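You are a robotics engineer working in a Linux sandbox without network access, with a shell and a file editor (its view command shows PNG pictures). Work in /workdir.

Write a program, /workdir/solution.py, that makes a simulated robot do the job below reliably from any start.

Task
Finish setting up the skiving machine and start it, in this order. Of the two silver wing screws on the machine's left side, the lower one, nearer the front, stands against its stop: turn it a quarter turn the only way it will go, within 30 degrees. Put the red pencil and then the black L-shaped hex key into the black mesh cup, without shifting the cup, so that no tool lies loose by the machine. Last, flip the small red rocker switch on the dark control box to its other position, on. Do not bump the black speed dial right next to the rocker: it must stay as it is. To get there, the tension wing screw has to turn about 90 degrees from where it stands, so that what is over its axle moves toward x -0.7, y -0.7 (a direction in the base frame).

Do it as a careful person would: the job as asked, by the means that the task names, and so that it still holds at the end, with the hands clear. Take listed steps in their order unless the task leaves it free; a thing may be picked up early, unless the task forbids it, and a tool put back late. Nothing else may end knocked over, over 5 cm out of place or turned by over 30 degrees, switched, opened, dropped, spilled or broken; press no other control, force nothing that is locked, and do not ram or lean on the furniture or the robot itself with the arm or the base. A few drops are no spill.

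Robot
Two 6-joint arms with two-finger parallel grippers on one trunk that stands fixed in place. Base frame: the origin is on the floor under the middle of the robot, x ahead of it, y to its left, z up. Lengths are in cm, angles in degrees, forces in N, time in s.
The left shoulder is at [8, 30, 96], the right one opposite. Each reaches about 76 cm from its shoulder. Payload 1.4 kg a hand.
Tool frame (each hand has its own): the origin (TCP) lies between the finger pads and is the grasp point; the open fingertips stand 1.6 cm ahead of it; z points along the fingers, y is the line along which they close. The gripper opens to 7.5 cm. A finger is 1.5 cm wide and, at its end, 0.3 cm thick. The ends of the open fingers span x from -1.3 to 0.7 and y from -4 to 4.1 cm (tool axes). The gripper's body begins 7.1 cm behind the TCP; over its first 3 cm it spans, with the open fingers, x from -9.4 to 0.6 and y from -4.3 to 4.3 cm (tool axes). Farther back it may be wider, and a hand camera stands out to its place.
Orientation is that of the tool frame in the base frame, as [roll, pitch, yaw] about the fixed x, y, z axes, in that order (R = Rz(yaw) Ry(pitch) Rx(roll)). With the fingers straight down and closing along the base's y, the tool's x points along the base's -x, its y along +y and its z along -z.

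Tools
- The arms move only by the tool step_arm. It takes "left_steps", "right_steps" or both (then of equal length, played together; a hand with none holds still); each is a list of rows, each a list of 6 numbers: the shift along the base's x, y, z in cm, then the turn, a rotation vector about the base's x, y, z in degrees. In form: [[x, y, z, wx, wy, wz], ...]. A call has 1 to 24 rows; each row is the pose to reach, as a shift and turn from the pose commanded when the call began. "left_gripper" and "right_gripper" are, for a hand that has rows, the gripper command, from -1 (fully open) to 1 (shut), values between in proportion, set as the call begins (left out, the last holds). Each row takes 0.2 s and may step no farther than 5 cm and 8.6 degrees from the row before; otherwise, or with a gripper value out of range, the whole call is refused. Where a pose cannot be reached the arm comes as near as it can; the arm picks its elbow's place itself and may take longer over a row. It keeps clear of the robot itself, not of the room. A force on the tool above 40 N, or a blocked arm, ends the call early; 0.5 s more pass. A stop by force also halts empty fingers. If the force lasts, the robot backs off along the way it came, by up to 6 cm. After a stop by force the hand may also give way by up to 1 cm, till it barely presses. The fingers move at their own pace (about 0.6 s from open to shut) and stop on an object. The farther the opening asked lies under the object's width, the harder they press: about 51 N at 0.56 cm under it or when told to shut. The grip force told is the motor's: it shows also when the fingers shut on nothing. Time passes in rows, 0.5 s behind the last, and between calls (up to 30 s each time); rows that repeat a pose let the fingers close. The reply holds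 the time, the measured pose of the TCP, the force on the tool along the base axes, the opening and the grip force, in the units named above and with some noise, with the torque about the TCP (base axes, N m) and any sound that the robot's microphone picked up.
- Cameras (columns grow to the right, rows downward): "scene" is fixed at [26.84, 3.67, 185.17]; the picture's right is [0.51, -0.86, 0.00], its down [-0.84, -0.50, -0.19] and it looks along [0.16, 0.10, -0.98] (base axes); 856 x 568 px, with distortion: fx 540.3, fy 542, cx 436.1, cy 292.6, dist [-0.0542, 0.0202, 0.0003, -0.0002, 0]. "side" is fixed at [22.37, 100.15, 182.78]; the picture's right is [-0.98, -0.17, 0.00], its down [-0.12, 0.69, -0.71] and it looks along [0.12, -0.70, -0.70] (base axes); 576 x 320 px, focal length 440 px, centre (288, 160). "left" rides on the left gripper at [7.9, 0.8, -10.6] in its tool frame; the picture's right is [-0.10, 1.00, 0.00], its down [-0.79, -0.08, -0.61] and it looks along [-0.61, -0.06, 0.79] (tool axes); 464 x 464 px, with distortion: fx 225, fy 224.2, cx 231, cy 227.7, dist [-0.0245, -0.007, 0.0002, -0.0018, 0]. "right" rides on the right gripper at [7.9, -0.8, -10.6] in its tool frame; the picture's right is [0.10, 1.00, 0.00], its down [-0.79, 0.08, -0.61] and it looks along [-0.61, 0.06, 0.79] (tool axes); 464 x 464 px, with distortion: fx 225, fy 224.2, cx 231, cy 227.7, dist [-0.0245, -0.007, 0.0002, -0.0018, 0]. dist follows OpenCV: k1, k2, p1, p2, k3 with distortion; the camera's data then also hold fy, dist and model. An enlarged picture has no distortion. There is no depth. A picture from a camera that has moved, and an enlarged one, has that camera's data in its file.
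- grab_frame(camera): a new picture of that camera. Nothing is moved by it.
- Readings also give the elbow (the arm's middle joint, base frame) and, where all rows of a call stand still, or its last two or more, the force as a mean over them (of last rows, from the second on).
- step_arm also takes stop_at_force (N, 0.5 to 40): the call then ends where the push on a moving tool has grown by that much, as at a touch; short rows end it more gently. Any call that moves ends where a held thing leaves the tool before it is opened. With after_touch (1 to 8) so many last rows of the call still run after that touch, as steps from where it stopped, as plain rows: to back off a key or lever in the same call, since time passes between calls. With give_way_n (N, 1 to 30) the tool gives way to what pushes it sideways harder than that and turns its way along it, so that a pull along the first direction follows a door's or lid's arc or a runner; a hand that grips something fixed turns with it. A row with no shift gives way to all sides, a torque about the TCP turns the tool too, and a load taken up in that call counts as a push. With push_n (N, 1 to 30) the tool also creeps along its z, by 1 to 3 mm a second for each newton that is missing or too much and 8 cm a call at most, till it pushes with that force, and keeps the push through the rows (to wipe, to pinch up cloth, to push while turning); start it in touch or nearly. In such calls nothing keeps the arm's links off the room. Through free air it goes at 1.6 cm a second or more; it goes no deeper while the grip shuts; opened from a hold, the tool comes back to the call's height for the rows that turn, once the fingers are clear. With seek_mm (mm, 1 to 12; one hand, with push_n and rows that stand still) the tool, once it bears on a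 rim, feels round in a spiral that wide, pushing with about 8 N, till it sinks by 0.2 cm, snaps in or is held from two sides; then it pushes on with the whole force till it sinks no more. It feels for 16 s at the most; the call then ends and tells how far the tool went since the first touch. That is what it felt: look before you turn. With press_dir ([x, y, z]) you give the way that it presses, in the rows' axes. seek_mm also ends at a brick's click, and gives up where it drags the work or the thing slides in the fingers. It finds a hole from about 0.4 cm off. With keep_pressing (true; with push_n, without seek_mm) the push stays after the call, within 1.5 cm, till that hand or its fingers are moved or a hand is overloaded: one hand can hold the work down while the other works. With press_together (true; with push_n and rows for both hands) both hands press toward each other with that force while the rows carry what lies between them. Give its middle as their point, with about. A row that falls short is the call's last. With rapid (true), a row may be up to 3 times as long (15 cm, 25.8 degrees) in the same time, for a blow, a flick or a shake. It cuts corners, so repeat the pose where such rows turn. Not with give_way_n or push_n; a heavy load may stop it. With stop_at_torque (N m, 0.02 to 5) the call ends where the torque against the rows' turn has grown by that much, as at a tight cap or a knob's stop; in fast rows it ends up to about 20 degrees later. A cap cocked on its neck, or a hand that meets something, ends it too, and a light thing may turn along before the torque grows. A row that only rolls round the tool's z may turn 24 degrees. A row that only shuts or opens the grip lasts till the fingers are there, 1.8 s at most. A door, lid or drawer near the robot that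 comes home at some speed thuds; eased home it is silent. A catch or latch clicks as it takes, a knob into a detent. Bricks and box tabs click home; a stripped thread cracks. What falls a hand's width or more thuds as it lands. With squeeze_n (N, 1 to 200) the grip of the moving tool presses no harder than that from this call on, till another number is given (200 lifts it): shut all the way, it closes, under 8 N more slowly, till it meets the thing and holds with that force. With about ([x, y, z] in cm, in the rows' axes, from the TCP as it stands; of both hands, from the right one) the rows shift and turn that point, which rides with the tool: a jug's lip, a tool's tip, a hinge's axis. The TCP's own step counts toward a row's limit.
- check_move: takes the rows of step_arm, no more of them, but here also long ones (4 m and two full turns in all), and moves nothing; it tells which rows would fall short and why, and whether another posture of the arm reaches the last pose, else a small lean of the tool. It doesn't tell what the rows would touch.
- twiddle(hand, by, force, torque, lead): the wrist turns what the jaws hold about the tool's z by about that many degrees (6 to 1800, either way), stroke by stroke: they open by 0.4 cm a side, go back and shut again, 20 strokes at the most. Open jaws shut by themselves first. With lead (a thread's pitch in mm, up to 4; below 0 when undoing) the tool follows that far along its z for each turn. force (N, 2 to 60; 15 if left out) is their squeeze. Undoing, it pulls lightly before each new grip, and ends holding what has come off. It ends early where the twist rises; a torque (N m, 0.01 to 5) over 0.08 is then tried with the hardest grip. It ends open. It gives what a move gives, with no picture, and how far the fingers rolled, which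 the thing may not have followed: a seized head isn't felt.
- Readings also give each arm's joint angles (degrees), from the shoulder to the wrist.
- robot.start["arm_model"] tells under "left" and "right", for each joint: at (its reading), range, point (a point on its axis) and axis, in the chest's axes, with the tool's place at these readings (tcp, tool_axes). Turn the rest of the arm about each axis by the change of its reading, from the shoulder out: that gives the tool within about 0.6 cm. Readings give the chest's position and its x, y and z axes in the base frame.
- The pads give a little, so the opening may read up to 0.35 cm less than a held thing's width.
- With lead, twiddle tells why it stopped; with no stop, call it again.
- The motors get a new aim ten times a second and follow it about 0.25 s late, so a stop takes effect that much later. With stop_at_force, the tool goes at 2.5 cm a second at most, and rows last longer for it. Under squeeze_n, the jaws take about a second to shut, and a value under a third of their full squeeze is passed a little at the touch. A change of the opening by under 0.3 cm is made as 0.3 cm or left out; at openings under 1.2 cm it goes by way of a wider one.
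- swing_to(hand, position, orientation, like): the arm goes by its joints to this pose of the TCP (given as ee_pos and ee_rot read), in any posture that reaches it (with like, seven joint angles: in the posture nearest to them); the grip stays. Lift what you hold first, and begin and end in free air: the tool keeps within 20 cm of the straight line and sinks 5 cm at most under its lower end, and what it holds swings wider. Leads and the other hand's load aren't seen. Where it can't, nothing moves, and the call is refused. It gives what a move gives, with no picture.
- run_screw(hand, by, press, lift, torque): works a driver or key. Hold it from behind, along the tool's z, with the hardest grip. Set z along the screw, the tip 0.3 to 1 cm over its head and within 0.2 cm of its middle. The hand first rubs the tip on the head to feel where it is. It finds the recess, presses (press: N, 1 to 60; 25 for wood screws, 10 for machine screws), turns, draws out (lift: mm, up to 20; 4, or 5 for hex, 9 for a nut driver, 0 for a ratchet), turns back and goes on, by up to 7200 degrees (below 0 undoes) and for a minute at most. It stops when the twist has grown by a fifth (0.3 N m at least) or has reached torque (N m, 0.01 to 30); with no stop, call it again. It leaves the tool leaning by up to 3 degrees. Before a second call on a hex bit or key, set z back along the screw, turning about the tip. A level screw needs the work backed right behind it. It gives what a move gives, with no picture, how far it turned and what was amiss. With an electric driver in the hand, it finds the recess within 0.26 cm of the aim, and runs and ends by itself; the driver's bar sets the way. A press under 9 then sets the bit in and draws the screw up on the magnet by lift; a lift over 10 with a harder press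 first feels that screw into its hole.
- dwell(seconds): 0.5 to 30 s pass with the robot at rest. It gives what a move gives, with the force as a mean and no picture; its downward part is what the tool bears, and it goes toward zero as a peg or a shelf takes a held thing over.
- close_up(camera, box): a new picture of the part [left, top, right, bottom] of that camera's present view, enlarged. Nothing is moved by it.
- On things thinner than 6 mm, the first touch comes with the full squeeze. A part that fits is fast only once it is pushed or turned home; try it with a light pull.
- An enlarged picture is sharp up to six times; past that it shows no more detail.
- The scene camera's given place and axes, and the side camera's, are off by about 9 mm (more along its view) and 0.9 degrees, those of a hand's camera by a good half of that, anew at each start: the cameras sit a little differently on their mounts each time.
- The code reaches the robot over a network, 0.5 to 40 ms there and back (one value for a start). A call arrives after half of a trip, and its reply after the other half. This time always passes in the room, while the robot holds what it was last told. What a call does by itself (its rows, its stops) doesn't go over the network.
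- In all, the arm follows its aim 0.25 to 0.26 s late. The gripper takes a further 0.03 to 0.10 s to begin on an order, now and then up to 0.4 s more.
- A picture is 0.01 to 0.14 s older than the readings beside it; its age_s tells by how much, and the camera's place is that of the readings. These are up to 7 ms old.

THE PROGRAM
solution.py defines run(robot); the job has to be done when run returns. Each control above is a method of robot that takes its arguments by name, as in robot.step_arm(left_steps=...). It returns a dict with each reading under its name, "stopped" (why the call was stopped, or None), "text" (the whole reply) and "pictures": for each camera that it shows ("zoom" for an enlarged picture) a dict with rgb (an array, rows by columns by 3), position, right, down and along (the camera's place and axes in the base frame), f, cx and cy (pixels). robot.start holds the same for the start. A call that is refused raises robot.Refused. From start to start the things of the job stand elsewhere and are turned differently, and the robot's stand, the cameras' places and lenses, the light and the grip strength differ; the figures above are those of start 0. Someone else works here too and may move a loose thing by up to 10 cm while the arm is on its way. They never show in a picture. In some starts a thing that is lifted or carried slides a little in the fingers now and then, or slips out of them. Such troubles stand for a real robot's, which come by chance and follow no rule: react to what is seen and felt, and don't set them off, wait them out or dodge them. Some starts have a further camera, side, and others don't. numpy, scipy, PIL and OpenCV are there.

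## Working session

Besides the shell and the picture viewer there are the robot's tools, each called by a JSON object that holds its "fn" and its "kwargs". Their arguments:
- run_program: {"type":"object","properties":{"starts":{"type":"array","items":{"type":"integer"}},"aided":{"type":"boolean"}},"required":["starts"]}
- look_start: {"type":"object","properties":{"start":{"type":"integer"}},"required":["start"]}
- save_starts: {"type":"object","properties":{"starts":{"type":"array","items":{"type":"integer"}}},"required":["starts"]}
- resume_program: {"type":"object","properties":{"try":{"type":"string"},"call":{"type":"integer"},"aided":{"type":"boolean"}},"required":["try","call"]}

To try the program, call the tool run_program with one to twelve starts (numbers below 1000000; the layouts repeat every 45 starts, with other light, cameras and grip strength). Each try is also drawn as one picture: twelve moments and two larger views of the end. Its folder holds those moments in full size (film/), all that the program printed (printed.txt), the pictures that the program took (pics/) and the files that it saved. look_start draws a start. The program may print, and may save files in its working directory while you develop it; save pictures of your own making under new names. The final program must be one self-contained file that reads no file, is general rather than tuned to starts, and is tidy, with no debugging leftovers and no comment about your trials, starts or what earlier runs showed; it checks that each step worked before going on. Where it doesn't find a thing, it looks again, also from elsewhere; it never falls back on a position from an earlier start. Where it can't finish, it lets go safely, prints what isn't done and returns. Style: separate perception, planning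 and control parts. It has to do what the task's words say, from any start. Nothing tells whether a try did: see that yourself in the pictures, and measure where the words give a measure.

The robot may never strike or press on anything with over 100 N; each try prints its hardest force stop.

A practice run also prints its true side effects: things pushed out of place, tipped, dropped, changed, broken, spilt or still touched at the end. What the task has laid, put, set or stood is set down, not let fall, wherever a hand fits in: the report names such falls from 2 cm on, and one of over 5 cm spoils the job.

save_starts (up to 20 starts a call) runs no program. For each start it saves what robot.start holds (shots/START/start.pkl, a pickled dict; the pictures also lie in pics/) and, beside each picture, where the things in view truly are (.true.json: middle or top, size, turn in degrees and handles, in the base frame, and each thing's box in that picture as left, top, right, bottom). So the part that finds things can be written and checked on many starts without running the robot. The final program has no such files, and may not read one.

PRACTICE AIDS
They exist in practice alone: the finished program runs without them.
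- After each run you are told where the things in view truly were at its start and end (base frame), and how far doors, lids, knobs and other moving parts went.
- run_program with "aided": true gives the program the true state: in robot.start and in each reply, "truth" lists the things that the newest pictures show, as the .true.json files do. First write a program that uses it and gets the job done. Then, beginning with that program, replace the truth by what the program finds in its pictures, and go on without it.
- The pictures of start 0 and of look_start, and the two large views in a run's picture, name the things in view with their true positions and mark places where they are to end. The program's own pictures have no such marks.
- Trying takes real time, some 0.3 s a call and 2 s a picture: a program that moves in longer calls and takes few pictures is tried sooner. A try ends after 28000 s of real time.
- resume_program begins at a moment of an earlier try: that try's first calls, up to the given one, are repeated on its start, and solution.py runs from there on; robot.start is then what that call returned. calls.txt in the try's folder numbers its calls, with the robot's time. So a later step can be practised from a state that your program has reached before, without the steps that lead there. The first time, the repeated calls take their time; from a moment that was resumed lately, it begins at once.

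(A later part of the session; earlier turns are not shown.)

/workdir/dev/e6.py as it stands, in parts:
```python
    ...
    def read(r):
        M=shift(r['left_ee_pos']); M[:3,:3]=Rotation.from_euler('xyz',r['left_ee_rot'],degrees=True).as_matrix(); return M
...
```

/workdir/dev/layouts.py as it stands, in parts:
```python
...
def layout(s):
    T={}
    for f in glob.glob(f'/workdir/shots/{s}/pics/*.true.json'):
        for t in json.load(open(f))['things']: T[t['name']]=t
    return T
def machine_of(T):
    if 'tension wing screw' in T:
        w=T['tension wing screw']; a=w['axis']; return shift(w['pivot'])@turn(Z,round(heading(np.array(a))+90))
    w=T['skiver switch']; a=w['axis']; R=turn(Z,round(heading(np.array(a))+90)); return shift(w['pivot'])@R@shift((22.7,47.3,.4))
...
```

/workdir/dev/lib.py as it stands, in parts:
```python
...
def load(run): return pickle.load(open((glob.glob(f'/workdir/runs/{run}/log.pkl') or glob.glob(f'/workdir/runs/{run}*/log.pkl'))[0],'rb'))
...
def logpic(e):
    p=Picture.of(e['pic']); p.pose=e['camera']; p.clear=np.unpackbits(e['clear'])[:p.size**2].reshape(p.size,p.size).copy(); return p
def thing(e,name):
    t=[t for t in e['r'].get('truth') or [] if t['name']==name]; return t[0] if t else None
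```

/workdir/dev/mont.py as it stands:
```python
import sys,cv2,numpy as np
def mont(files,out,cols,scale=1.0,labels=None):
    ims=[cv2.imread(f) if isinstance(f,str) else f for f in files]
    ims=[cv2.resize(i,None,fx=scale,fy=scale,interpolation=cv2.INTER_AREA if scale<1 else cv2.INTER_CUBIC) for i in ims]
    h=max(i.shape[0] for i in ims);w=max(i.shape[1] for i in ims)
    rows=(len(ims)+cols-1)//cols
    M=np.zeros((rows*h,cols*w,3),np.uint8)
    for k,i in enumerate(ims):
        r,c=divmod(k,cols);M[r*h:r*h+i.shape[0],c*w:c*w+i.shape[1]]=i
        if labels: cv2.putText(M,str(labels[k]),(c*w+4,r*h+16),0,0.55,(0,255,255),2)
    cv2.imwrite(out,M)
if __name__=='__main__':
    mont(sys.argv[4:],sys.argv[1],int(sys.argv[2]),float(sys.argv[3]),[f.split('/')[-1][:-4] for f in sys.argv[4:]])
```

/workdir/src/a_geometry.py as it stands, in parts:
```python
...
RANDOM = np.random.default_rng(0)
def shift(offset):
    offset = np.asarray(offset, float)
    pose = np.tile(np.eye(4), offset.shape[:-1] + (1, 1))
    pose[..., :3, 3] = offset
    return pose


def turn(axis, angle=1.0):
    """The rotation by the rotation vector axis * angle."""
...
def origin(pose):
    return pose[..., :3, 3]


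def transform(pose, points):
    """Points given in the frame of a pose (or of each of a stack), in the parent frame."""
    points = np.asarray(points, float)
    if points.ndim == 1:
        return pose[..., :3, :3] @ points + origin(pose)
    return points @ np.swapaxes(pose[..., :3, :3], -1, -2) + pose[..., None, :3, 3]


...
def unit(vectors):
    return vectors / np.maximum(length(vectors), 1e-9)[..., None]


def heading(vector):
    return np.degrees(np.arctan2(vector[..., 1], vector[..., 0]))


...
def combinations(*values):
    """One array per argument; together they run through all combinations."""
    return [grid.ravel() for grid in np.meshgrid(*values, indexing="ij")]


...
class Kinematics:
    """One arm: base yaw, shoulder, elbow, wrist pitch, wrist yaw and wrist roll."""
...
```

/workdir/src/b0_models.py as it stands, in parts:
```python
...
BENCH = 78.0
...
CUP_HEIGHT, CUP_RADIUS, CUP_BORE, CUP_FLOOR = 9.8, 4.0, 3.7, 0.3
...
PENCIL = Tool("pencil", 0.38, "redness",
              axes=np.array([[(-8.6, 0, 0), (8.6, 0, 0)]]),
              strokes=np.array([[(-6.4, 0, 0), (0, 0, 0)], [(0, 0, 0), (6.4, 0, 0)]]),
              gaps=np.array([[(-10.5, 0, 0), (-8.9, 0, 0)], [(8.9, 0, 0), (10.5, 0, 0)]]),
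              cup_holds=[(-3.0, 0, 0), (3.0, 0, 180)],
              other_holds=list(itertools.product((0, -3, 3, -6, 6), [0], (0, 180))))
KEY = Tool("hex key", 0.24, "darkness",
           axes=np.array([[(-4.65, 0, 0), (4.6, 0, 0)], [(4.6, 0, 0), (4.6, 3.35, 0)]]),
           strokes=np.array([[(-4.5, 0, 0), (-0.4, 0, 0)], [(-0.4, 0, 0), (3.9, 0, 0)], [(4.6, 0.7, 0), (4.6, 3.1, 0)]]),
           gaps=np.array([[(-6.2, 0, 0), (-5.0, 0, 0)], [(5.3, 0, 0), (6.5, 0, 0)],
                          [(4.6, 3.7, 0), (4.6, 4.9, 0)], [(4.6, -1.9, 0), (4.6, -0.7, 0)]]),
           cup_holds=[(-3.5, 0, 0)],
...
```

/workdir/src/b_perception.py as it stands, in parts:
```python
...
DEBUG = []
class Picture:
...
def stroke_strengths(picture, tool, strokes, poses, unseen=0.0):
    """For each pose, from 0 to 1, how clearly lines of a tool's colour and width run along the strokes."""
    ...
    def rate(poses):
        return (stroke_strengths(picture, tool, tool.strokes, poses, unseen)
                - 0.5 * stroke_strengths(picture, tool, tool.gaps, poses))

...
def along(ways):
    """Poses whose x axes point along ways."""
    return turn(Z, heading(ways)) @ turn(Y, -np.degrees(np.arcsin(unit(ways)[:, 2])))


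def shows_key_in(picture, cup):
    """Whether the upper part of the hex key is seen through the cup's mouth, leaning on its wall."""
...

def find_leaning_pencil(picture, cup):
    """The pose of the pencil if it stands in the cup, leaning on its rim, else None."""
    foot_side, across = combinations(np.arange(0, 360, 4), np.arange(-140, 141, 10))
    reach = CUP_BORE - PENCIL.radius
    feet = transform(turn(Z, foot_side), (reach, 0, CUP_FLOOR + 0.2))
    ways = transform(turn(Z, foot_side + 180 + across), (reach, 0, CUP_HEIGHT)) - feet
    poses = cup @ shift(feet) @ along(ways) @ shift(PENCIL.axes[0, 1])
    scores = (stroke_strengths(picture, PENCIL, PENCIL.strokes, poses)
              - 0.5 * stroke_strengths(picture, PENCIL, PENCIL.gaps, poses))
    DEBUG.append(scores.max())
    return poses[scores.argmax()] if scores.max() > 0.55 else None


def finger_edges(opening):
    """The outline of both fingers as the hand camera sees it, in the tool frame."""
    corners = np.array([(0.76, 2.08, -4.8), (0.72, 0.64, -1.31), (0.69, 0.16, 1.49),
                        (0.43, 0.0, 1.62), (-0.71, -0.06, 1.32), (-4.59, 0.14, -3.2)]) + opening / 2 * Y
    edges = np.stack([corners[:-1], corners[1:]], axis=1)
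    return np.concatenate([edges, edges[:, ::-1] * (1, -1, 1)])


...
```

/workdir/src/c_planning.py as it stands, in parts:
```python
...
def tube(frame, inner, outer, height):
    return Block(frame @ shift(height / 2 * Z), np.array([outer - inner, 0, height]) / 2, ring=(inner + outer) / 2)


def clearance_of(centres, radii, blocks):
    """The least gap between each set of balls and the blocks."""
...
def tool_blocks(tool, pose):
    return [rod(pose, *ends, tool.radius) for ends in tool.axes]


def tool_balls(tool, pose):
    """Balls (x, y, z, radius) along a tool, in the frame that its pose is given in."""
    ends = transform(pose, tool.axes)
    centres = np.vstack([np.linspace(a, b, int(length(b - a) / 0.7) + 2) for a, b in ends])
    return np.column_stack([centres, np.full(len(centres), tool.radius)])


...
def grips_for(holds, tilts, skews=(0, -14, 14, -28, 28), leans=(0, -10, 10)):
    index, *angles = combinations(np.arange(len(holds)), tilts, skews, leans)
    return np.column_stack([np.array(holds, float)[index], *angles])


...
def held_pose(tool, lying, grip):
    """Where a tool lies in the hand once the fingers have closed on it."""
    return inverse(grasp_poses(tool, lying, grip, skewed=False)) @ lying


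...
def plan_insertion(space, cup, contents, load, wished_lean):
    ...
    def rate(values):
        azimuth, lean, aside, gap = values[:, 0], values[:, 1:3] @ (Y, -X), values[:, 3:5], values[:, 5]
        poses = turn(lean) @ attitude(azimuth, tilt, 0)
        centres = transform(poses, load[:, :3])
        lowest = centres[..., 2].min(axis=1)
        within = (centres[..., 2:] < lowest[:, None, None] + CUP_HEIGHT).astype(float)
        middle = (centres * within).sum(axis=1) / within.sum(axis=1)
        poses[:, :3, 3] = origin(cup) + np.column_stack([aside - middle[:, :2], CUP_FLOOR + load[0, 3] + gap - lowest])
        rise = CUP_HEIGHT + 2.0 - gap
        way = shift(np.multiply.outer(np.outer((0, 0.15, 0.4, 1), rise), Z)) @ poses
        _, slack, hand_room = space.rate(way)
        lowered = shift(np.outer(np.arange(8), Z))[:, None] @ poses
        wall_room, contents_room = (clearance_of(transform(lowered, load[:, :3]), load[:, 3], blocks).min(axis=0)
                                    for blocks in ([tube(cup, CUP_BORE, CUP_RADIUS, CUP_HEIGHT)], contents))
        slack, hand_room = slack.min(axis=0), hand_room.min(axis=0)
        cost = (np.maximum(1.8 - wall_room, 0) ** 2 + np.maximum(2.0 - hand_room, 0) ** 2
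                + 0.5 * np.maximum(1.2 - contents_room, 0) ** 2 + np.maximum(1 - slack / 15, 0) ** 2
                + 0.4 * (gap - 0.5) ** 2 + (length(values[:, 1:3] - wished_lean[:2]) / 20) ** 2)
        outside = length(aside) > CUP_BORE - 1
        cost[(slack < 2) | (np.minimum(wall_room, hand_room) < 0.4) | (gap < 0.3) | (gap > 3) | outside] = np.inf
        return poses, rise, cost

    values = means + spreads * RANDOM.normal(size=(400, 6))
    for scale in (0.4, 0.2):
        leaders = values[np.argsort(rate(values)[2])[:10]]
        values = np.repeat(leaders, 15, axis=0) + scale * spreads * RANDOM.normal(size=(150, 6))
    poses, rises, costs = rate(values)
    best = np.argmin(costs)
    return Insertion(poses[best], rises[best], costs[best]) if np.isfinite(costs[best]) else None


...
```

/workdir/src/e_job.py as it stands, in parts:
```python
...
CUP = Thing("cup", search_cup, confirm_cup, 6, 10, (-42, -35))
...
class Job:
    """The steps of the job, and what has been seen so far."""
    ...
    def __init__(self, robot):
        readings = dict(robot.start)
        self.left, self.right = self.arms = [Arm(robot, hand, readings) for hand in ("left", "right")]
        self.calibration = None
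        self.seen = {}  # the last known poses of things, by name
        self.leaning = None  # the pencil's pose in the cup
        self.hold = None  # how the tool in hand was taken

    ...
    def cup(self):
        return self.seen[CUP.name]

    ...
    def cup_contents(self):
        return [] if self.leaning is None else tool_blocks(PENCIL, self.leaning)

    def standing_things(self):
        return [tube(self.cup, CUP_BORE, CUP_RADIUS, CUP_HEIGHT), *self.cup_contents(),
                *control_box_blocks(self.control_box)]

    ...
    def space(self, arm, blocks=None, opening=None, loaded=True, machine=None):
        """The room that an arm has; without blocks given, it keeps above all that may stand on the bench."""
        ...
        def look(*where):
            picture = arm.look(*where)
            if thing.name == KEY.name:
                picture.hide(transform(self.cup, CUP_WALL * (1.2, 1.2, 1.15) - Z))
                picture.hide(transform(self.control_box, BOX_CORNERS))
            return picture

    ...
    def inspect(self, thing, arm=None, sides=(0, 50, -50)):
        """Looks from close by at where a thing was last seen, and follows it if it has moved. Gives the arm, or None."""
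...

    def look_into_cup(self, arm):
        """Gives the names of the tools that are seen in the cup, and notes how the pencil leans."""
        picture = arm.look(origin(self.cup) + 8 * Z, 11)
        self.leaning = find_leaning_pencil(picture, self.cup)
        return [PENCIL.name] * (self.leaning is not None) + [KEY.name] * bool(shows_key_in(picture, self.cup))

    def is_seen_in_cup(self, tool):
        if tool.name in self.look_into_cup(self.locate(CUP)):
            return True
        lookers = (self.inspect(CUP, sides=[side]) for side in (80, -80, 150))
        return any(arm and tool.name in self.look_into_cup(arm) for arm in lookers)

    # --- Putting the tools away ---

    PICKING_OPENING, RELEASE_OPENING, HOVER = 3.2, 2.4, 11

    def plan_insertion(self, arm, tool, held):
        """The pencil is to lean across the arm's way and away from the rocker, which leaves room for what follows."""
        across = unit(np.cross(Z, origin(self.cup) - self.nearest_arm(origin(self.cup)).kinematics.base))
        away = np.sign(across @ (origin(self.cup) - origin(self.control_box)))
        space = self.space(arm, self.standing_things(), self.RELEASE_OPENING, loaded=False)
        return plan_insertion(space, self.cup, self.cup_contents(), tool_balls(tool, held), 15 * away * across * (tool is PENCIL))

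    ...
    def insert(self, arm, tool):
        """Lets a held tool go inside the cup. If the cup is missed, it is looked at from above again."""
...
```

```bash
cd /workdir && cat dev/harness.py dev/f3.py dev/lib.py dev/layouts.py
```

```text
import pickle,sys,time
LOG=[]; TRUTH={}
np.set_printoptions(precision=2,suppress=True,linewidth=200)
class Spy:
    "records everything"
    def __init__(s,robot):
        s.r=robot; s.start=robot.start; s.Refused=robot.Refused; s.tag=''; s.last=None; s.note(robot.start)
    def note(s,r):
        for t in r.get('truth') or []: TRUTH[t['name']]=t
    def __getattr__(s,name):
        f=getattr(s.r,name)
        def g(**kw):
            r=f(**kw); fr=sys._getframe(1); st=[]
            while fr: st.append(fr.f_code.co_name); fr=fr.f_back
            st=[n for n in st[::-1] if n!='g']
            e=dict(kind=name,tag=s.tag,kw=kw,r={k:v for k,v in r.items() if k!='pictures'},stack=st[st.index('run'):])
            if r.get('pictures'): e['pic']=list(r['pictures'].values())[0]; e['read']=s.last; s.note(r)
            else: s.last=e['r']
            for l in r['text'].splitlines():
                if l.startswith('heard'): say(l)
            LOG.append(e); return r
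        return g
_look=Arm.look
JOB=[]
def look(self,*a,**k):
    p=_look(self,*a,**k); J=JOB[0]
    LOG[-1].update(camera=self.camera,tool=self.pose,clear=np.packbits(p.clear),opening=self.opening,seen=dict(J.seen),machine=J.calibration and J.machine,
                   hold=tuple(J.hold) if len(self.load) else None); return p
Arm.look=look
_init=Job.__init__
def init(self,robot): _init(self,robot); JOB[:]=[self]
Job.__init__=init
_run=run
def run(robot):
    global RANDOM; RANDOM=np.random.default_rng(int(robot.start['pictures']['scene']['rgb'].sum()))
    try: (main if 'main' in globals() else _run)(Spy(robot))
    finally: pickle.dump(LOG,open('log.pkl','wb')); say('END cpu',round(time.process_time()),'t',LOG[-1]['r'].get('t'))
TRACE=open('trace.txt','w'); DEPTH=[0]
def say(*a): print(len(LOG),' '*DEPTH[0],*a,file=TRACE,flush=True)
def brief(v):
    if isinstance(v,np.ndarray) and v.shape==(4,4): return f'<{origin(v).round(1)} {heading(v[:3,0]):.0f}>'
    if isinstance(v,np.ndarray): return str(v.round(1))
    if isinstance(v,Arm): return v.hand[0].upper()
    if isinstance(v,Fit): return f'{v.found}/{v.share:.2f}'
    if hasattr(v,'name'): return v.name
    if isinstance(v,(tuple,list)): return '('+' '.join(map(brief,v))+')'
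    if isinstance(v,(float,np.floating)): return f'{v:.2f}'
    return str(v)[:30]
def traced(cls,name,extra=None,enter=False):
    f=getattr(cls,name)
    def g(self,*a,**k):
        if enter: say('>',name,*map(brief,a))
        DEPTH[0]+=1; n=len(DEBUG)
        try: r=f(self,*a,**k)
        except Failure as x: say('!!',name,x); raise
        finally: DEPTH[0]-=1
        if extra or not enter: say(name,*(() if enter else map(brief,a[:2])),'=',brief(r),extra(self,a,r,n) if extra else '')
        return r
    setattr(cls,name,g)
def tr(name):
    t=TRUTH.get({'cup':'pen pot','control box':'skiver switch','screw':'tension wing screw'}.get(name,name))
    return t and (f"T{t['centre']} {t['now']}" if 'now' in t else f"T{t['centre']} {t.get('yaw')} {t.get('tilt')}")
def armstate(A): return f"{brief(A.pose)} aim-{(origin(A.aim)-origin(A.pose)).round(1)} w{A.opening} F{A.reading('force')}"
traced(Job,'spot',lambda s,a,r,n:f'{brief(DEBUG[n:])} {tr(a[1].name)}')
traced(Job,'look_into_cup',lambda s,a,r,n:f"{brief(DEBUG[n:])} {brief(s.leaning)}")
traced(Job,'look_at_wings',lambda s,a,r,n:f"{brief(DEBUG[n:])} {tr('screw')}")
traced(Job,'look_at_rocker',lambda s,a,r,n:f"{brief(DEBUG[-1])} {tr('control box')}")
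traced(Job,'plan_stroke'); traced(Job,'plan_handling'); traced(Job,'come_down',lambda s,a,r,n:armstate(a[0]))
traced(Job,'lower_into_cup',lambda s,a,r,n:brief(DEBUG[n:]))
traced(Job,'plan_press',lambda s,a,r,n:r and f'dip {np.degrees(np.arcsin(-r.pose[2,2])):.0f}')
for n in ('ratchet','pick_up','insert','lay_down','put_away','recover','press_rocker'): traced(Job,n,enter=True)
_play=Arm.play
def play(self,*a,**k):
    try: r=_play(self,*a,**k)
    except Setback as x:
        if 'changed by as much' not in str(x): say('STOP',x,armstate(self))
        raise
    if 'press_down' in LOG[-1]['stack']: say('press',armstate(self))
    return r
Arm.play=play
_face=Job.face
def face(self,arm,target,*a,**k):
    r=_face(self,arm,target,*a,**k)
    if not r: say('no face',brief(arm),brief(target))
    return r
Job.face=face
_pi=Job.plan_insertion
def pi(self,arm,tool,held):
    r=_pi(self,arm,tool,held)
    if len(arm.load) and r: say('insertion',brief(r),'dip',np.degrees(np.arcsin(-r.pose[2,2])).round(),'gap',round(11.8-r.rise,1))
    return r
Job.plan_insertion=pi
_rw=read_wings
def read_wings(p,m): LOG[-1].update(tag=f'wing{len(LOG)}',M=m); return _rw(p,m)
_holds=Job.check_hold
def holds(self,arm,tool):
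    arm.look(); LOG[-1].update(tag=f'hold{len(LOG)}',name=tool.name); say('hold',tr(tool.name),armstate(arm)); return _holds(self,arm,tool)
Job.check_hold=holds
import sys,pickle,glob,time; sys.path.insert(0,'/workdir/dev')
from mont import mont
_src=''.join(open(f).read() for f in sorted(glob.glob('/workdir/src/*.py')))
exec(compile(_src,'lib_src','exec'))
np.set_printoptions(precision=2,suppress=True,linewidth=200)
def load(run): return pickle.load(open((glob.glob(f'/workdir/runs/{run}/log.pkl') or glob.glob(f'/workdir/runs/{run}*/log.pkl'))[0],'rb'))
def shots(run):
    L=load(run); return {e['tag']:e for e in L if 'pic' in e and e['tag']}
def bgr(p,gain=1.0):
    rgb=p.rgb if hasattr(p,'rgb') else p['rgb']
    return (255*(rgb[...,::-1]/255.)**(1/gain)).astype(np.uint8)
def draw(p,E,pose,scale=2,gain=1.3,labels=None,col=(0,255,0),im=None):
    if im is None: im=cv2.resize(bgr(p,gain),None,fx=scale,fy=scale,interpolation=cv2.INTER_CUBIC)
    uv,z=p.project(transform(pose,E)); uv=(uv+.5)*scale-.5
    for i,(e,d) in enumerate(zip(uv,z)):
        if d.min()<2 or np.abs(e).max()>5000: continue
        cv2.line(im,*[tuple(np.int32(x*16)) for x in e],col,1,cv2.LINE_AA,4)
        if labels is not None: cv2.putText(im,str(labels[i]),tuple(np.int32(e.mean(0))),0,.36,(0,0,255),1)
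    return im
def read_pose(r,hand):
    M=shift(r[hand+'_ee_pos']); M[:3,:3]=Rotation.from_euler('xyz',r[hand+'_ee_rot'],degrees=True).as_matrix(); return M
def hull_hide(p,e):
    hand=e['kw']['camera']; tool=read_pose(e['read'],hand); h=e['read'][hand+'_grip_width']/2
    for s in (1,-1):
        p.hide(transform(tool,[(x,s*(h+y),z) for x,y,z in ((1.2,-.4,2.2),(1.2,.8,2.2),(-9.5,-.6,-5),(1,-.4,-6),(1,3,-5),(-9.5,3,-5),(1,3,-8))]))
    p.hide(transform(tool,[(x,y,z) for x in (1.2,-9) for y in (-4.8,4.8) for z in (-5.3,-12)]))
def getpic(e):
    p=Picture.of(e['pic']); hull_hide(p,e); return p
RUNS=['008_start8']+[f'009_start{s}' for s in (0,22,1,5,13,31,20,11)]
def runM(run): return [e for e in load(run) if e['kind']=='M'][0]['M']
if __name__=='__main__':
    P=shots(sys.argv[1]); tags=sys.argv[4:] or list(P)
    mont([bgr(P[t]['pic']) for t in tags],'/workdir/v/a.png',int(sys.argv[2]),float(sys.argv[3]),tags)
def logpic(e):
    p=Picture.of(e['pic']); p.pose=e['camera']; p.clear=np.unpackbits(e['clear'])[:p.size**2].reshape(p.size,p.size).copy(); return p
def thing(e,name):
    t=[t for t in e['r'].get('truth') or [] if t['name']==name]; return t[0] if t else None
from lib import *
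import json
def layout(s):
    T={}
    for f in glob.glob(f'/workdir/shots/{s}/pics/*.true.json'):
        for t in json.load(open(f))['things']: T[t['name']]=t
    return T
def machine_of(T):
    if 'tension wing screw' in T:
        w=T['tension wing screw']; a=w['axis']; return shift(w['pivot'])@turn(Z,round(heading(np.array(a))+90))
    w=T['skiver switch']; a=w['axis']; R=turn(Z,round(heading(np.array(a))+90)); return shift(w['pivot'])@R@shift((22.7,47.3,.4))
if __name__=='__main__':
    for s in (13,22,8,5,19,25):
        e=shots(f'014_start{s}')['hexy1']; f=search_tool(logpic(e),KEY,0); t=thing(e,'hex key'); print(s,origin(f),heading(f[:3,0]).round(),f[2,2].round(),t['centre'],t['yaw'],t['tilt'],t['handles'])
    for s in range(40):
        try: T=layout(s)
        except Exception as x: print(s,x); continue
        if not T: continue
        g=lambda n:(T[n]['centre'][:2],T[n]['yaw']) if n in T else None
        print(s,origin(machine_of(T))[:2].round(),heading(machine_of(T)[:3,0]).round(),g('pencil'),g('hex key'),g('pen pot') and g('pen pot')[0])
```

```bash
cd /workdir && ls runs | tail -40 && grep -h -E "look_into_cup|insertion|> insert" runs/019_*/trace.txt | cut -c1-200 | head -90
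```

```text
009_start1
009_start11
009_start13
009_start20
009_start22
009_start31
009_start5
010_start8
011_start13
011_start16
011_start22
011_start39
012_start13
013_start0
013_start1
013_start14
013_start7
014_start13
014_start19
014_start22
014_start25
014_start5
014_start8
015_start3
016_start3
016_start6
017_start6
018_start0
018_start19
018_start22
018_start6
019_start0
019_start13
019_start19
019_start7
020_start19
021_start19
022_start0
023_start0
023_start19
97   look_into_cup R = () (0.08 0.67) None
119   look_into_cup R = () (0.06 0.56) None
130   > insert L pencil
134     insertion (<[59.4 -8.9 91.7] 121> 11.36 0.00) dip 21.0 gap 0.4
159   look_into_cup R = (pencil) (0.99 0.70) <[60.2 -9.7 84.2] -84>
179   look_into_cup R = (pencil) (0.66 0.65) <[ 61.3 -10.8  87. ] -137>
192   > insert L hex key
196     insertion (<[60.1 -7.2 89.8] 95> 10.73 0.93) dip 28.0 gap 1.1
220   look_into_cup R = (pencil hex key) (0.97 1.00) <[ 61.7 -10.8  86.4] -110>
223  look_into_cup R = (pencil hex key) (0.98 0.99) <[ 61.9 -11.   86.4] -110>
162   look_into_cup R = () (0.09 0.57) None
173   > insert L pencil
177     insertion (<[47.6 -9.9 91.6] -101> 10.93 0.06) dip 6.0 gap 0.9
201   look_into_cup R = (pencil) (0.90 0.65) <[ 47.5 -10.6  86. ] -173>
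209   look_into_cup R = (pencil) (0.91 0.76) <[ 47.6 -10.8  86.1] -173>
222   > insert L hex key
226     insertion (<[ 49.8 -12.1  89.5] 86> 10.59 1.12) dip 30.0 gap 1.2
250   look_into_cup R = (pencil hex key) (0.91 0.99) <[ 47.5 -10.6  86. ] -173>
253  look_into_cup R = (pencil hex key) (0.90 0.99) <[ 47.2 -10.4  86.2] -163>
108   look_into_cup R = () (0.04 0.53) None
127   look_into_cup R = () (0.05 0.61) None
139   > insert L pencil
142     insertion (<[32.2 -6.8 91.5] 39> 11.15 0.01) dip 6.0 gap 0.6
165   look_into_cup R = (pencil) (0.98 0.61) <[33.  -8.1 86.1] 111>
177   look_into_cup R = (pencil) (0.97 0.69) <[33.2 -8.2 86.2] 111>
207   look_into_cup R = (pencil) (0.98 0.57) <[33.1 -8.1 86.1] 111>
220   > insert R hex key
224     insertion (<[33.9 -9.8 89.9] -175> 10.57 1.68) dip 32.0 gap 1.2
246   look_into_cup R = (pencil hex key) (0.86 0.88) <[32.5 -8.6 86.1] 121>
249  look_into_cup R = (pencil hex key) (0.90 0.87) <[32.  -7.3 87.1] -175>
```

```bash
cd /workdir && cat > dev/t30.py <<'E'
from lib import *
for run in sys.argv[1:]:
    L=load(run); print(run)
    for i,e in enumerate(L):
        if 'pic' in e and 'look_into_cup' in e['stack']:
            t=thing(e,'pencil'); c=thing(e,'pen pot')
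            if not t or t['centre'][2]<82: continue
            p=logpic(e); cup=e['seen']['cup']; DEBUG.clear(); f=find_leaning_pencil(p,cup)
            view=unit(origin(cup)+8*Z-origin(p.pose))
            print(i,e['kw']['camera'],'score %.2f'%DEBUG[0],'est',None if f is None else (heading(f[:3,0]).round(),np.degrees(np.arccos(f[2,0])).round(),(origin(f)-origin(cup)).round(1)),'true',t['yaw'],t['tilt'],(np.array(t['centre'])-c['centre']).round(1),c['centre'],'view az',heading(view).round(),'dip',np.degrees(np.arcsin(-view[2])).round())
E
python3 dev/t30.py 019_start0 019_start13 019_start7 018_start0 018_start22 018_start6 018_start19 2>&1 | cut -c1-220
```

```text
019_start0
158 right score 0.99 est (np.float64(-84.0), np.float64(34.0), array([ 1.3, -1.5,  7.6])) true -88.0 97 [-0.1 -1.6  2.7] [58.3, -9.8, 82.9] view az 24.0 dip 64.0
178 right score 0.66 est (np.float64(-137.0), np.float64(22.0), array([ 0.9, -2.9,  8.5])) true -88.0 97 [-0.1 -1.6  2.7] [58.3, -9.8, 82.9] view az 81.0 dip 59.0
219 right score 0.97 est (np.float64(-110.0), np.float64(32.0), array([ 1. , -2.1,  7.8])) true -118.0 109 [ 0.6 -2.1  2.9] [58.8, -10.7, 82.9] view az 25.0 dip 61.0
222 right score 0.98 est (np.float64(-110.0), np.float64(32.0), array([ 1. , -2.1,  7.8])) true -118.0 109 [ 0.6 -2.1  2.9] [58.8, -10.7, 82.9] view az 24.0 dip 62.0
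019_start13
200 right score 0.90 est (np.float64(-173.0), np.float64(33.0), array([-1.8,  1.2,  7.7])) true -12.0 126 [-1.5  0.4  2.5] [48.6, -10.9, 82.9] view az 25.0 dip 60.0
208 right score 0.91 est (np.float64(-173.0), np.float64(33.0), array([-1.8,  1.2,  7.7])) true -12.0 126 [-1.5  0.4  2.5] [48.6, -10.9, 82.9] view az 21.0 dip 60.0
249 right score 0.91 est (np.float64(-173.0), np.float64(33.0), array([-1.8,  1.2,  7.7])) true -12.0 126 [-1.4  0.4  2.5] [48.6, -10.9, 82.9] view az 27.0 dip 61.0
252 right score 0.90 est (np.float64(-163.0), np.float64(30.0), array([-2.1,  1.3,  7.9])) true -12.0 126 [-1.4  0.4  2.5] [48.6, -10.9, 82.9] view az 26.0 dip 61.0
019_start7
164 right score 0.98 est (np.float64(111.0), np.float64(35.0), array([-0.3,  1.7,  7.5])) true -73.0 123 [-0.6  1.4  2.6] [33.5, -10.0, 82.9] view az 38.0 dip 61.0
176 right score 0.97 est (np.float64(111.0), np.float64(35.0), array([-0.3,  1.7,  7.5])) true -73.0 123 [-0.6  1.4  2.6] [33.5, -10.0, 82.9] view az 34.0 dip 59.0
206 right score 0.98 est (np.float64(111.0), np.float64(35.0), array([-0.3,  1.7,  7.5])) true -73.0 123 [-0.6  1.4  2.6] [33.5, -10.0, 82.9] view az 40.0 dip 61.0
245 right score 0.86 est (np.float64(121.0), np.float64(35.0), array([-1.1,  1.3,  7.5])) true -60.0 123 [-1.6  0.9  2.7] [33.5, -10.0, 82.9] view az 37.0 dip 60.0
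248 right score 0.90 est (np.float64(-175.0), np.float64(22.0), array([-1.6,  2.6,  8.5])) true -60.0 123 [-1.6  0.9  2.7] [33.5, -10.0, 82.9] view az 38.0 dip 60.0
018_start0
018_start22
018_start6
018_start19
```

```bash
cd /workdir && ls dev && python3 dev/layouts.py 2>&1 | tail -41 | cut -c1-160 && python3 - <<'E'
import sys; sys.path.insert(0,'/workdir/dev')
from layouts import *
T=layout(0)
for k,v in T.items(): print(k,v)
E
```

```text
base.py
coll.py
coll2.py
common.py
e1.py
e2.py
e3.py
e4.py
e5.py
e6.py
e7.py
e8.py
err.pkl
f1.py
f2.py
f3.py
fine.py
g1.py
g2.py
harness.py
kin.py
layouts.py
lib.py
lines0.pkl
lines3d.py
lines4.py
lines_b.pkl
lines_m.pkl
match3.pkl
model0.py
mont.py
mounts.pkl
pick_edges.py
poses1.pkl
sel.pkl
select_edges.py
sfm.py
sfm0.pkl
sfm1.pkl
sfm2.pkl
sfm3.pkl
sfm3.py
sfm3b.py
show.py
stats.pkl
summ.py
t1.py
t10.py
t11.py
t12.py
t13.py
t14.py
t15.py
t16.py
t17.py
t18.py
t19.py
t2.py
t20.py
t21.py
t22.py
t23.py
t24.py
t25.py
t26.py
t27.py
t28.py
t29.py
t3.py
t30.py
t4.py
t5.py
t6.py
t7.py
t8.py
t9.py
table.txt
tk.py
util.py
views.py
views0.pkl
views1.pkl
Traceback (most recent call last):
  File "/workdir/dev/layouts.py", line 14, in <module>
    e=shots(f'014_start{s}')['hexy1']; f=search_tool(logpic(e),KEY,0); t=thing(e,'hex key'); print(s,origin(f),heading(f[:3,0]).round(),f[2,2].round(),t['centre
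                                         ~~~~~~~~~~~^^^^^^^^^^^^^^^^^
  File "lib_src", line 673, in search_tool
AttributeError: 'Picture' object has no attribute 'colour'
tension wing screw {'name': 'tension wing screw', 'centre': [57.5, 49.8, 83.3], 'handles': [[56.7, 50.6, 83.3]], 'moves': 'turns', 'axis': [0.71, -0.71, 0.0], 'pivot': [57.2, 50.1, 83.3], 'now': -180.0, 'shut_open': [-180.0, 180.0], 'box': [411, 270, 426, 288]}
pencil {'name': 'pencil', 'centre': [30.2, 19.0, 78.4], 'size': [17.2, 0.8, 0.8], 'yaw': -52.0, 'tilt': 0, 'foot_top_z': [78.0, 78.8], 'box': [18, -27, 94, 129]}
pen pot {'name': 'pen pot', 'centre': [58.3, -9.8, 82.9], 'size': [8.0, 8.0, 9.8], 'yaw': 157.0, 'tilt': 0, 'foot_top_z': [78.0, 87.8], 'box': [-31, 278, 28, 373]}
hex key {'name': 'hex key', 'centre': [38.7, 3.9, 78.2], 'size': [9.5, 3.6, 0.5], 'yaw': 4.0, 'tilt': 0, 'foot_top_z': [78.0, 78.5], 'handles': [[37.8, 2.3, 78.2]], 'box': [-32, 181, 19, 211]}
skiver switch {'name': 'skiver switch', 'centre': [74.6, 0.6, 83.1], 'handles': [[75.4, 1.5, 83.7]], 'moves': 'turns', 'axis': [0.71, -0.71, 0.0], 'pivot': [74.6, 0.6, 82.9], 'now': 9.0, 'shut_open': [9.0, -9.0], 'box': [82, 362, 94, 370]}
speed dial {'name': 'speed dial', 'centre': [78.1, -3.1, 83.4], 'handles': [[78.1, -3.1, 83.5]], 'moves': 'turns', 'axis': [0.0, 0.0, -1.0], 'pivot': [78.1, -3.1, 83.5], 'now': -45.0, 'shut_open': [-45.0, 45.0], 'box': [76, 367, 95, 382]}
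chestnut trial strip {'name': 'chestnut trial strip', 'centre': [37.8, 34.3, 78.1], 'size': [3.6, 11.0, 0.1], 'yaw': -49.0, 'tilt': 0, 'foot_top_z': [78.0, 78.1], 'box': [213, 44, 327, 168]}
tan leather offcut {'name': 'tan leather offcut', 'centre': [42.9, 25.9, 78.1], 'size': [2.3, 1.3, 0.2], 'yaw': -15.0, 'tilt': 0, 'foot_top_z': [78.0, 78.2], 'box': [185, 168, 199, 189]}
roller tilt knob {'name': 'roller tilt knob', 'centre': [48.5, 37.6, 82.9], 'handles': [[48.5, 37.6, 82.8]], 'moves': 'turns', 'axis': [-0.54, -0.54, -0.64], 'pivot': [48.7, 37.8, 83.1], 'now': 0.0, 'shut_open': [-180.0, 180.0]}
brown leather {'name': 'brown leather', 'centre': [57.5, 39.2, 90.4], 'moves': 'turns', 'axis': [0.71, -0.71, 0.0], 'pivot': [56.7, 38.4, 89.9], 'now': -0.5, 'shut_open': [0.0, 80.0]}
small knurled knob {'name': 'small knurled knob', 'centre': [54.2, 33.5, 83.9], 'handles': [[54.0, 33.4, 83.9]], 'moves': 'turns', 'axis': [-0.71, -0.71, 0.0], 'pivot': [54.2, 33.5, 83.9], 'now': 0.0, 'shut_open': [-180.0, 180.0], 'box': [266, 273, 289, 296]}
tan leather pocket {'name': 'tan leather pocket', 'centre': [29.3, 40.7, 78.4], 'size': [5.3, 3.4, 0.1], 'yaw': -41.0, 'tilt': 0, 'foot_top_z': [78.3, 78.4], 'box': [322, -29, 399, 25]}
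```

```bash
cd /workdir && python3 - <<'E'
import re
p='src/e_job.py'; s=open(p).read()
s=s.replace("""        self.leaning = None  # the pencil's pose in the cup
""","""        self.in_cup = []  # blocks for what stands in the cup, in its frame
""")
s=s.replace("""        return [] if self.leaning is None else tool_blocks(PENCIL, self.leaning)
""","""        return [block._replace(pose=self.cup @ block.pose) for block in self.in_cup]
""")
a=s.index("    def look_into_cup(self, arm):"); b=s.index("    # --- Putting the tools away ---")
s=s[:a]+'''    def look_into_cup(self, tool, arm=None):
        """Whether a tool is in the cup. Two views or more also tell how the pencil leans there."""
        views = []
        for side in (-35, 35, 95, -95, 0, 150):
            looker = self.inspect(CUP, arm, [side])
            if looker:
                views.append((looker.look(origin(self.cup) + 8 * Z, 11), self.cup))
            if looker and len(views) > 1:
                leaning = find_leaning_pencil(views)
                if leaning is not None:
                    self.in_cup = tool_blocks(PENCIL, leaning)
                if leaning is not None if tool is PENCIL else any(shows_key_in(*view) for view in views):
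                    return True
        return False

'''+s[b:]
open(p,'w').write(s)

p='src/b_perception.py'; s=open(p).read()
a=s.index("def find_leaning_pencil"); b=s.index("def finger_edges")
s=s[:a]+'''def find_leaning_pencil(views):
    """The pose, in the cup's frame, of a pencil that leans on its rim in all the (picture, cup) pairs; or None."""
    foot_side, across = combinations(np.arange(0, 360, 3), np.arange(-140, 141, 7))
    reach = CUP_BORE - PENCIL.radius
    feet = transform(turn(Z, foot_side), (reach, 0, CUP_FLOOR + 0.2))
    ways = transform(turn(Z, foot_side + 180 + across), (reach, 0, CUP_HEIGHT)) - feet
    poses = shift(feet) @ along(ways) @ shift(PENCIL.axes[0, 1])
    scores = np.mean([stroke_strengths(picture, PENCIL, PENCIL.strokes, cup @ poses)
                      - 0.5 * stroke_strengths(picture, PENCIL, PENCIL.gaps, cup @ poses) for picture, cup in views], axis=0)
    DEBUG.append(scores.max())
    return poses[scores.argmax()] if scores.max() > 0.55 else None


'''+s[b:]
open(p,'w').write(s)
E
cat > dev/fake.py <<'E'
from layouts import *
class FArm:
    FULL_OPENING=7.5
    def __init__(s,h): s.hand=h; s.kinematics=Kinematics(h); s.load=np.empty((0,4)); s.opening=7.5
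def fake(s):
    T=layout(s)
    if not all(n in T for n in('pen pot','skiver switch')): return None
    J=Job.__new__(Job); J.left,J.right=J.arms=[FArm('left'),FArm('right')]
    class C: pass
    J.calibration=C(); J.calibration.machine=machine_of(T); J.in_cup=[]; J.hold=None
    w=T['skiver switch']; d=np.array(T['speed dial']['pivot'])-w['pivot'] if 'speed dial' in T else None
    yaw=round(heading(np.array(w['axis']))+90)
    J.seen={'cup':shift([*T['pen pot']['centre'][:2],BENCH]),'control box':shift([*w['pivot'][:2],BENCH])@turn(Z,yaw)}
    J.T=T
    return J
def lean_pose(h,across=0):
    reach=CUP_BORE-PENCIL.radius
    foot=transform(turn(Z,h+180),(reach,0,.5)); way=transform(turn(Z,h+across),(reach,0,CUP_HEIGHT))-foot
    return shift(foot)@along(way[None])[0]@shift(PENCIL.axes[0,1])
E
cat > dev/t31.py <<'E'
from fake import *
def rooms(J,arm,ins,load):
    lowered=shift(np.outer(np.arange(0,10,.25),Z))@ins.pose
    c=transform(lowered,load[:,:3])
    w=clearance_of(c,load[:,3],[tube(J.cup,CUP_BORE,CUP_RADIUS,CUP_HEIGHT)]).min(); p=clearance_of(c,load[:,3],J.cup_contents()).min()
    sp=J.space(arm,J.standing_things(),2.4,loaded=False); _,sl,h=sp.rate(lowered)
    return np.array([w,p,h.min(),sl.min(),11.8-ins.rise,ins.cost])
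for s in map(int,sys.argv[1:]):
    J=fake(s)
    if not J: continue
    c=origin(J.cup); way=sum(unit((c-a.kinematics.base)*(1,1,0)) for a in J.arms)
    across=unit(np.cross(Z,way)); away=np.sign(across@(c-origin(J.control_box))); h=heading(away*across)
    print(s,c[:2],'lean',round(h))
    for dh in (-25,0,25):
        J.in_cup=tool_blocks(PENCIL,lean_pose(h+dh)); out=''
        for arm in J.arms:
            for flip in (0,180):
                t0=time.time(); best=None
                for tilt in (30,20,10,0):
                    lying=shift((40,0,78.24))@turn(X,flip); held=held_pose(KEY,lying,grips_for(KEY.cup_holds,[tilt])[0]); ins=J.plan_insertion(arm,KEY,held)
                    if ins and (best is None or ins.cost<best[0].cost): best=ins,held,tilt
                out+=f' | {arm.hand[0]}{flip:3} '+(f't{best[2]:2} '+' '.join(f'{v:4.1f}' for v in rooms(J,arm,best[0],tool_balls(KEY,best[1]))) if best else ' '*33)
        print(f'{dh:4}',out)
E
time python3 dev/t31.py 0 7 13 3 8 22
```

```text
0 [58.3 -9.8] lean -98
 -25  | l  0 t30  1.0  0.7  1.4 48.5  1.5  1.9 | l180 t10  1.2  0.5  1.1 53.1  1.7  2.3 | r  0 t30  1.5  0.2  1.3 29.8  1.5  1.6 | r180 t30  1.2  0.3  1.4 15.9  1.1  1.5
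   0  | l  0 t20  1.2  0.3  1.4 34.6  1.8  1.9 | l180 t20  1.1  0.6  1.1 41.4  1.1  1.9 | r  0 t30  1.2  0.6  1.6 57.6  1.8  1.7 | r180 t20  1.4  0.5  1.3 43.1  1.8  1.8
  25  | l  0 t30  1.6 -0.3  1.5 40.8  1.6  2.1 | l180 t30  1.5 -0.4  1.8 20.3  1.5  2.0 | r  0 t30  1.5 -0.0  1.4 69.2  1.3  1.6 | r180 t30  1.2  0.7  1.1 65.0  1.4  1.9
7 [ 33.5 -10. ] lean 80
 -25  | l  0 t30  1.3  0.3  1.5 54.7  1.4  1.6 | l180 t30  1.3  0.4  1.3 56.0  1.2  1.7 | r  0 t30  1.7 -0.4  1.6 17.7  1.7  2.0 | r180 t30  1.7 -0.4  1.6 22.0  1.2  1.8
   0  | l  0 t30  1.4  0.4  1.2 35.6  1.6  1.9 | l180 t30  1.3  0.0  1.3 48.5  1.3  1.9 | r  0 t30  1.6 -0.3  1.7 29.6  1.4  1.8 | r180 t30  1.7 -0.3  1.3 34.9  0.8  1.8
  25  | l  0 t30  1.0  0.6  1.6 15.8  1.8  1.9 | l180 t30  1.5  0.0  1.1 37.5  1.3  2.3 | r  0 t30  1.6 -0.3  1.6 34.6  1.5  1.9 | r180 t30  1.4  0.5  1.5 17.3  1.6  1.4
13 [ 48.6 -10.9] lean 80
 -25  | l  0 t20  1.3  0.5  1.4 65.2  1.6  1.6 | l180 t30  1.0  0.6  1.5 61.5  1.5  1.8 | r  0 t30  1.2  0.4  1.5 47.0  1.5  1.8 | r180 t30  1.4  0.4  1.4 27.6  1.2  1.2
   0  | l  0 t30  1.1  0.6  1.5 51.8  1.2  1.6 | l180 t30  1.0  0.7  1.2 53.3  1.2  1.7 | r  0 t30  1.6  0.3  1.5 47.9  1.3  1.4 | r180 t30  1.5  0.3  1.3 43.2  1.2  1.4
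  25  | l  0 t30  1.6 -0.5  1.6 29.8  1.2  2.2 | l180 t30  1.2  0.3  1.5 34.6  1.7  1.8 | r  0 t30  1.7 -0.6  1.5 34.4  1.3  1.9 | r180 t30  1.3  0.3  1.2 41.3  1.0  1.6
3 [ 46.4 -26.7] lean 65
 -25  | l  0 t30  1.3  0.4  1.1 23.8  1.1  1.8 | l180 t20  1.2  0.5  1.2 16.9  1.5  1.9 | r  0 t30  1.6 -0.4  1.6 45.3  1.4  1.8 | r180 t30  1.1  0.6  1.4 31.1  1.5  1.7
   0  | l  0 t20  1.0  0.5  1.6 20.1  2.0  2.3 | l180 t20  1.5 -0.1  0.9 19.8  1.1  2.3 | r  0 t30  1.4  0.5  1.3 32.6  0.9  1.3 | r180 t30  1.2  0.6  1.1 43.7  1.0  1.6
  25  | l  0 t20  1.3 -0.3  1.4 29.7  2.1  3.3 | l180 t20  0.9  0.2  1.5 20.0  2.0  2.8 | r  0 t30  1.3  0.6  1.1 29.9  1.2  1.7 | r180 t30  1.3  0.4  1.2 32.8  1.2  1.6
8 [ 44.4 -35.7] lean -124
 -25  | l  0 t 0  1.3  0.2  1.1 11.5  2.4  3.6 | l180 t10  1.2  0.3  0.8 22.6  2.0  3.2 | r  0 t30  1.4  0.2  1.4 30.1  1.8  1.8 | r180 t30  1.6 -0.1  1.3 37.6  1.5  2.0
   0  | l  0 t10  1.2  0.4  1.1 22.2  2.4  3.2 | l180 t20  1.7 -0.5  1.2 13.5  2.4  3.7 | r  0 t30  1.3  0.7  1.3 25.4  1.2  1.4 | r180 t30  1.4  0.3  1.5 27.4  1.5  1.5
  25  | l  0 t10  1.6 -0.6  1.3 11.0  2.4  3.5 | l180 t10  1.4 -0.4  1.1 25.5  2.5  3.8 | r  0 t30  1.4  0.3  1.7 23.3  1.7  1.4 | r180 t30  1.1  0.3  1.6 22.9  1.7  1.8
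22 [50.4 26.5] lean 114
 -25  | l  0 t30  1.5  0.1  1.6 42.8  1.8  1.9 | l180 t30  1.5  0.2  1.2 43.1  0.9  1.6 | r  0 t20  1.6 -0.4  1.3 17.5  1.7  2.3 | r180 t20  1.3 -0.5  1.4 25.1  1.9  2.7
   0  | l  0 t30  1.1  0.3  1.5 45.3  1.5  1.8 | l180 t30  1.3  0.5  1.3 38.8  1.1  1.4 | r  0 t20  1.4  0.2  1.2 12.9  1.5  2.2 | r180 t20  1.0  0.4  1.5 18.2  2.1  2.5
  25  | l  0 t30  1.4  0.4  1.8 34.4  1.7  1.5 | l180 t30  1.3  0.5  1.8 37.2  1.9  1.7 | r  0 t20  1.2  0.5  1.3 12.7  1.6  2.0 | r180 t20  1.2  0.5  1.1 12.3  1.4  1.9
real	1m1.753s
user	0m56.294s
sys	0m5.611s
```

```bash
cd /workdir && python3 - <<'E'
p='src/c_planning.py'; s=open(p).read()
s=s.replace("""                + 0.5 * np.maximum(1.2 - contents_room, 0) ** 2 + np.maximum(1 - slack / 15, 0) ** 2
                + 0.4 * (gap - 0.5) ** 2""","""                + np.maximum(1.6 - contents_room, 0) ** 2 + np.maximum(1 - slack / 15, 0) ** 2
                + 0.4 * (gap - 0.5) ** 2""")
s=s.replace("""    values = means + spreads * RANDOM.normal(size=(400, 6))
    for scale in (0.4, 0.2):
        leaders = values[np.argsort(rate(values)[2])[:10]]
        values = np.repeat(leaders, 15, axis=0) + scale * spreads * RANDOM.normal(size=(150, 6))
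""","""    values = means + spreads * RANDOM.normal(size=(600, 6))
    for scale in (0.5, 0.3, 0.2, 0.1):
        leaders = values[np.argsort(rate(values)[2])[:15]]
        values = np.vstack([leaders, np.repeat(leaders, 10, axis=0) + scale * spreads * RANDOM.normal(size=(150, 6))])
""")
s=s.replace("(np.maximum(1.8 - wall_room, 0) ** 2 + np.maximum(2.0 - hand_room, 0) ** 2","(np.maximum(1.8 - wall_room, 0) ** 2 + np.maximum(1.8 - hand_room, 0) ** 2")
open(p,'w').write(s)
E
(python3 dev/t31.py 0 7 13 > v/o1.txt &  python3 dev/t31.py 3 8 22 > v/o2.txt; wait); cat v/o1.txt v/o2.txt
```

```text
0 [58.3 -9.8] lean -98
 -25  | l  0 t30  0.9  1.1  1.4 43.3  1.5  1.8 | l180 t20  1.2  0.8  1.1 44.8  1.4  1.9 | r  0 t30  1.2  0.8  1.0 35.8  0.7  1.7 | r180 t30  1.1  0.9  1.4 19.4  1.5  1.8
   0  | l  0 t30  0.9  1.0  1.2 30.5  1.2  1.8 | l180 t30  1.2  0.8  1.5 29.7  1.3  1.8 | r  0 t30  1.1  0.9  1.3 66.2  1.1  1.6 | r180 t20  1.2  0.9  1.2 51.0  1.5  1.9
  25  | l  0 t30  0.7  0.8  1.2 17.0  1.4  2.7 | l180 t20  0.9  0.9  1.4 28.9  1.8  2.3 | r  0 t20  1.0  1.1  1.4 49.5  1.9  2.0 | r180 t30  1.0  0.8  1.3 69.8  1.2  1.8
7 [ 33.5 -10. ] lean 80
 -25  | l  0 t30  0.9  1.1  1.4 53.9  1.3  1.8 | l180 t30  1.2  0.8  1.2 50.2  1.0  1.7 | r  0 t30  1.3  0.7  1.0 25.0  1.0  1.9 | r180 t30  1.1  0.7  1.1 23.3  0.9  2.0
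   0  | l  0 t30  1.2  0.7  1.2 36.7  0.9  1.8 | l180 t30  1.0  1.1  1.1 49.1  1.3  2.0 | r  0 t30  0.9  1.1  1.0 26.1  1.1  2.1 | r180 t30  1.2  0.7  1.5 34.4  1.7  1.9
  25  | l  0 t20  0.9  1.0  1.2 18.0  1.6  2.1 | l180 t30  1.1  0.6  1.3 16.7  1.6  2.6 | r  0 t30  1.1  1.0  1.3 17.2  1.1  1.6 | r180 t30  1.0  1.1  1.5 26.6  1.7  1.9
13 [ 48.6 -10.9] lean 80
 -25  | l  0 t30  1.0  1.0  1.6 56.7  1.8  1.9 | l180 t30  1.0  1.1  1.0 59.2  0.8  1.8 | r  0 t30  1.2  0.7  1.4 32.2  1.2  1.9 | r180 t30  1.3  0.7  1.5 28.9  1.5  1.9
   0  | l  0 t30  1.1  0.8  1.2 28.2  0.9  1.9 | l180 t20  1.1  0.9  1.4 48.9  1.7  1.9 | r  0 t30  1.0  1.0  1.3 50.7  1.5  1.7 | r180 t30  1.0  1.0  1.2 46.7  1.3  1.7
  25  | l  0 t30  0.7  1.1  1.1 35.6  1.1  2.5 | l180 t30  1.2  0.7  1.5 24.7  1.7  1.9 | r  0 t20  1.1  0.9  1.2 38.4  1.3  1.9 | r180 t20  1.1  0.9  1.1 39.7  1.3  1.8
3 [ 46.4 -26.7] lean 65
 -25  | l  0 t20  1.1  0.8  1.4 29.5  1.7  2.1 | l180 t20  1.1  0.9  1.3 32.0  1.7  1.9 | r  0 t30  1.1  1.0  1.3 36.4  1.4  1.8 | r180 t30  1.0  1.1  1.1 28.8  1.1  1.8
   0  | l  0 t30  1.1  0.5  1.1 14.6  1.0  2.8 | l180 t30  0.8  1.0  1.2 24.3  1.4  2.3 | r  0 t30  1.2  0.8  1.1 35.0  0.9  1.8 | r180 t30  1.1  0.9  1.2 38.0  1.4  1.7
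  25  | l  0 t20  0.8  0.8  1.0 13.7  2.2  3.6 | l180 t20  0.7  0.8  0.7 20.1  1.1  3.6 | r  0 t20  1.1  0.9  1.4 22.8  1.7  1.9 | r180 t30  1.0  1.1  1.3 25.9  1.4  1.7
8 [ 44.4 -35.7] lean -124
 -25  | l  0 t10  0.9  1.2  0.7 22.0  1.9  3.1 | l180 t10  0.8  0.9  1.0 33.5  2.8  4.2 | r  0 t30  1.0  1.0  1.1 34.5  1.1  1.8 | r180 t30  0.9  1.0  1.2 29.8  1.1  1.9
   0  | l  0 t20  0.9  0.6  1.1 14.4  2.4  4.0 | l180 t20  1.1  0.8  1.1 11.2  2.4  3.6 | r  0 t30  1.1  1.0  1.3 26.6  1.6  1.7 | r180 t30  0.9  1.1  1.1 32.9  0.7  1.9
  25  | l  0 t10  1.4 -0.0  0.9 17.4  2.5  5.5 | l180 t10  1.3  0.2  1.1 12.5  2.8  4.8 | r  0 t20  0.9  1.2  1.2 19.6  1.4  1.8 | r180 t30  1.0  1.1  1.1 26.7  0.6  1.7
22 [50.4 26.5] lean 114
 -25  | l  0 t30  1.1  0.9  1.4 40.6  1.1  1.6 | l180 t30  1.0  1.1  1.3 36.2  1.3  1.6 | r  0 t10  1.2  0.5  1.0 14.6  2.3  4.2 | r180 t 0  0.9  0.7  1.0 40.8  2.6  4.3
   0  | l  0 t30  0.9  1.1  1.0 45.0  0.7  1.9 | l180 t30  1.3  0.6  1.1 43.6  0.7  1.8 | r  0 t20  1.1  0.6  1.5 16.1  2.0  2.9 | r180 t20  1.0  1.0  1.2 16.1  2.3  2.8
  25  | l  0 t30  1.0  0.9  1.4 30.9  1.3  2.0 | l180 t30  1.1  1.0  1.0 27.8  1.0  2.0 | r  0 t20  0.9  1.0  1.2 15.7  1.7  2.3 | r180 t30  0.9  1.2  1.1 15.9  1.4  2.3
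```

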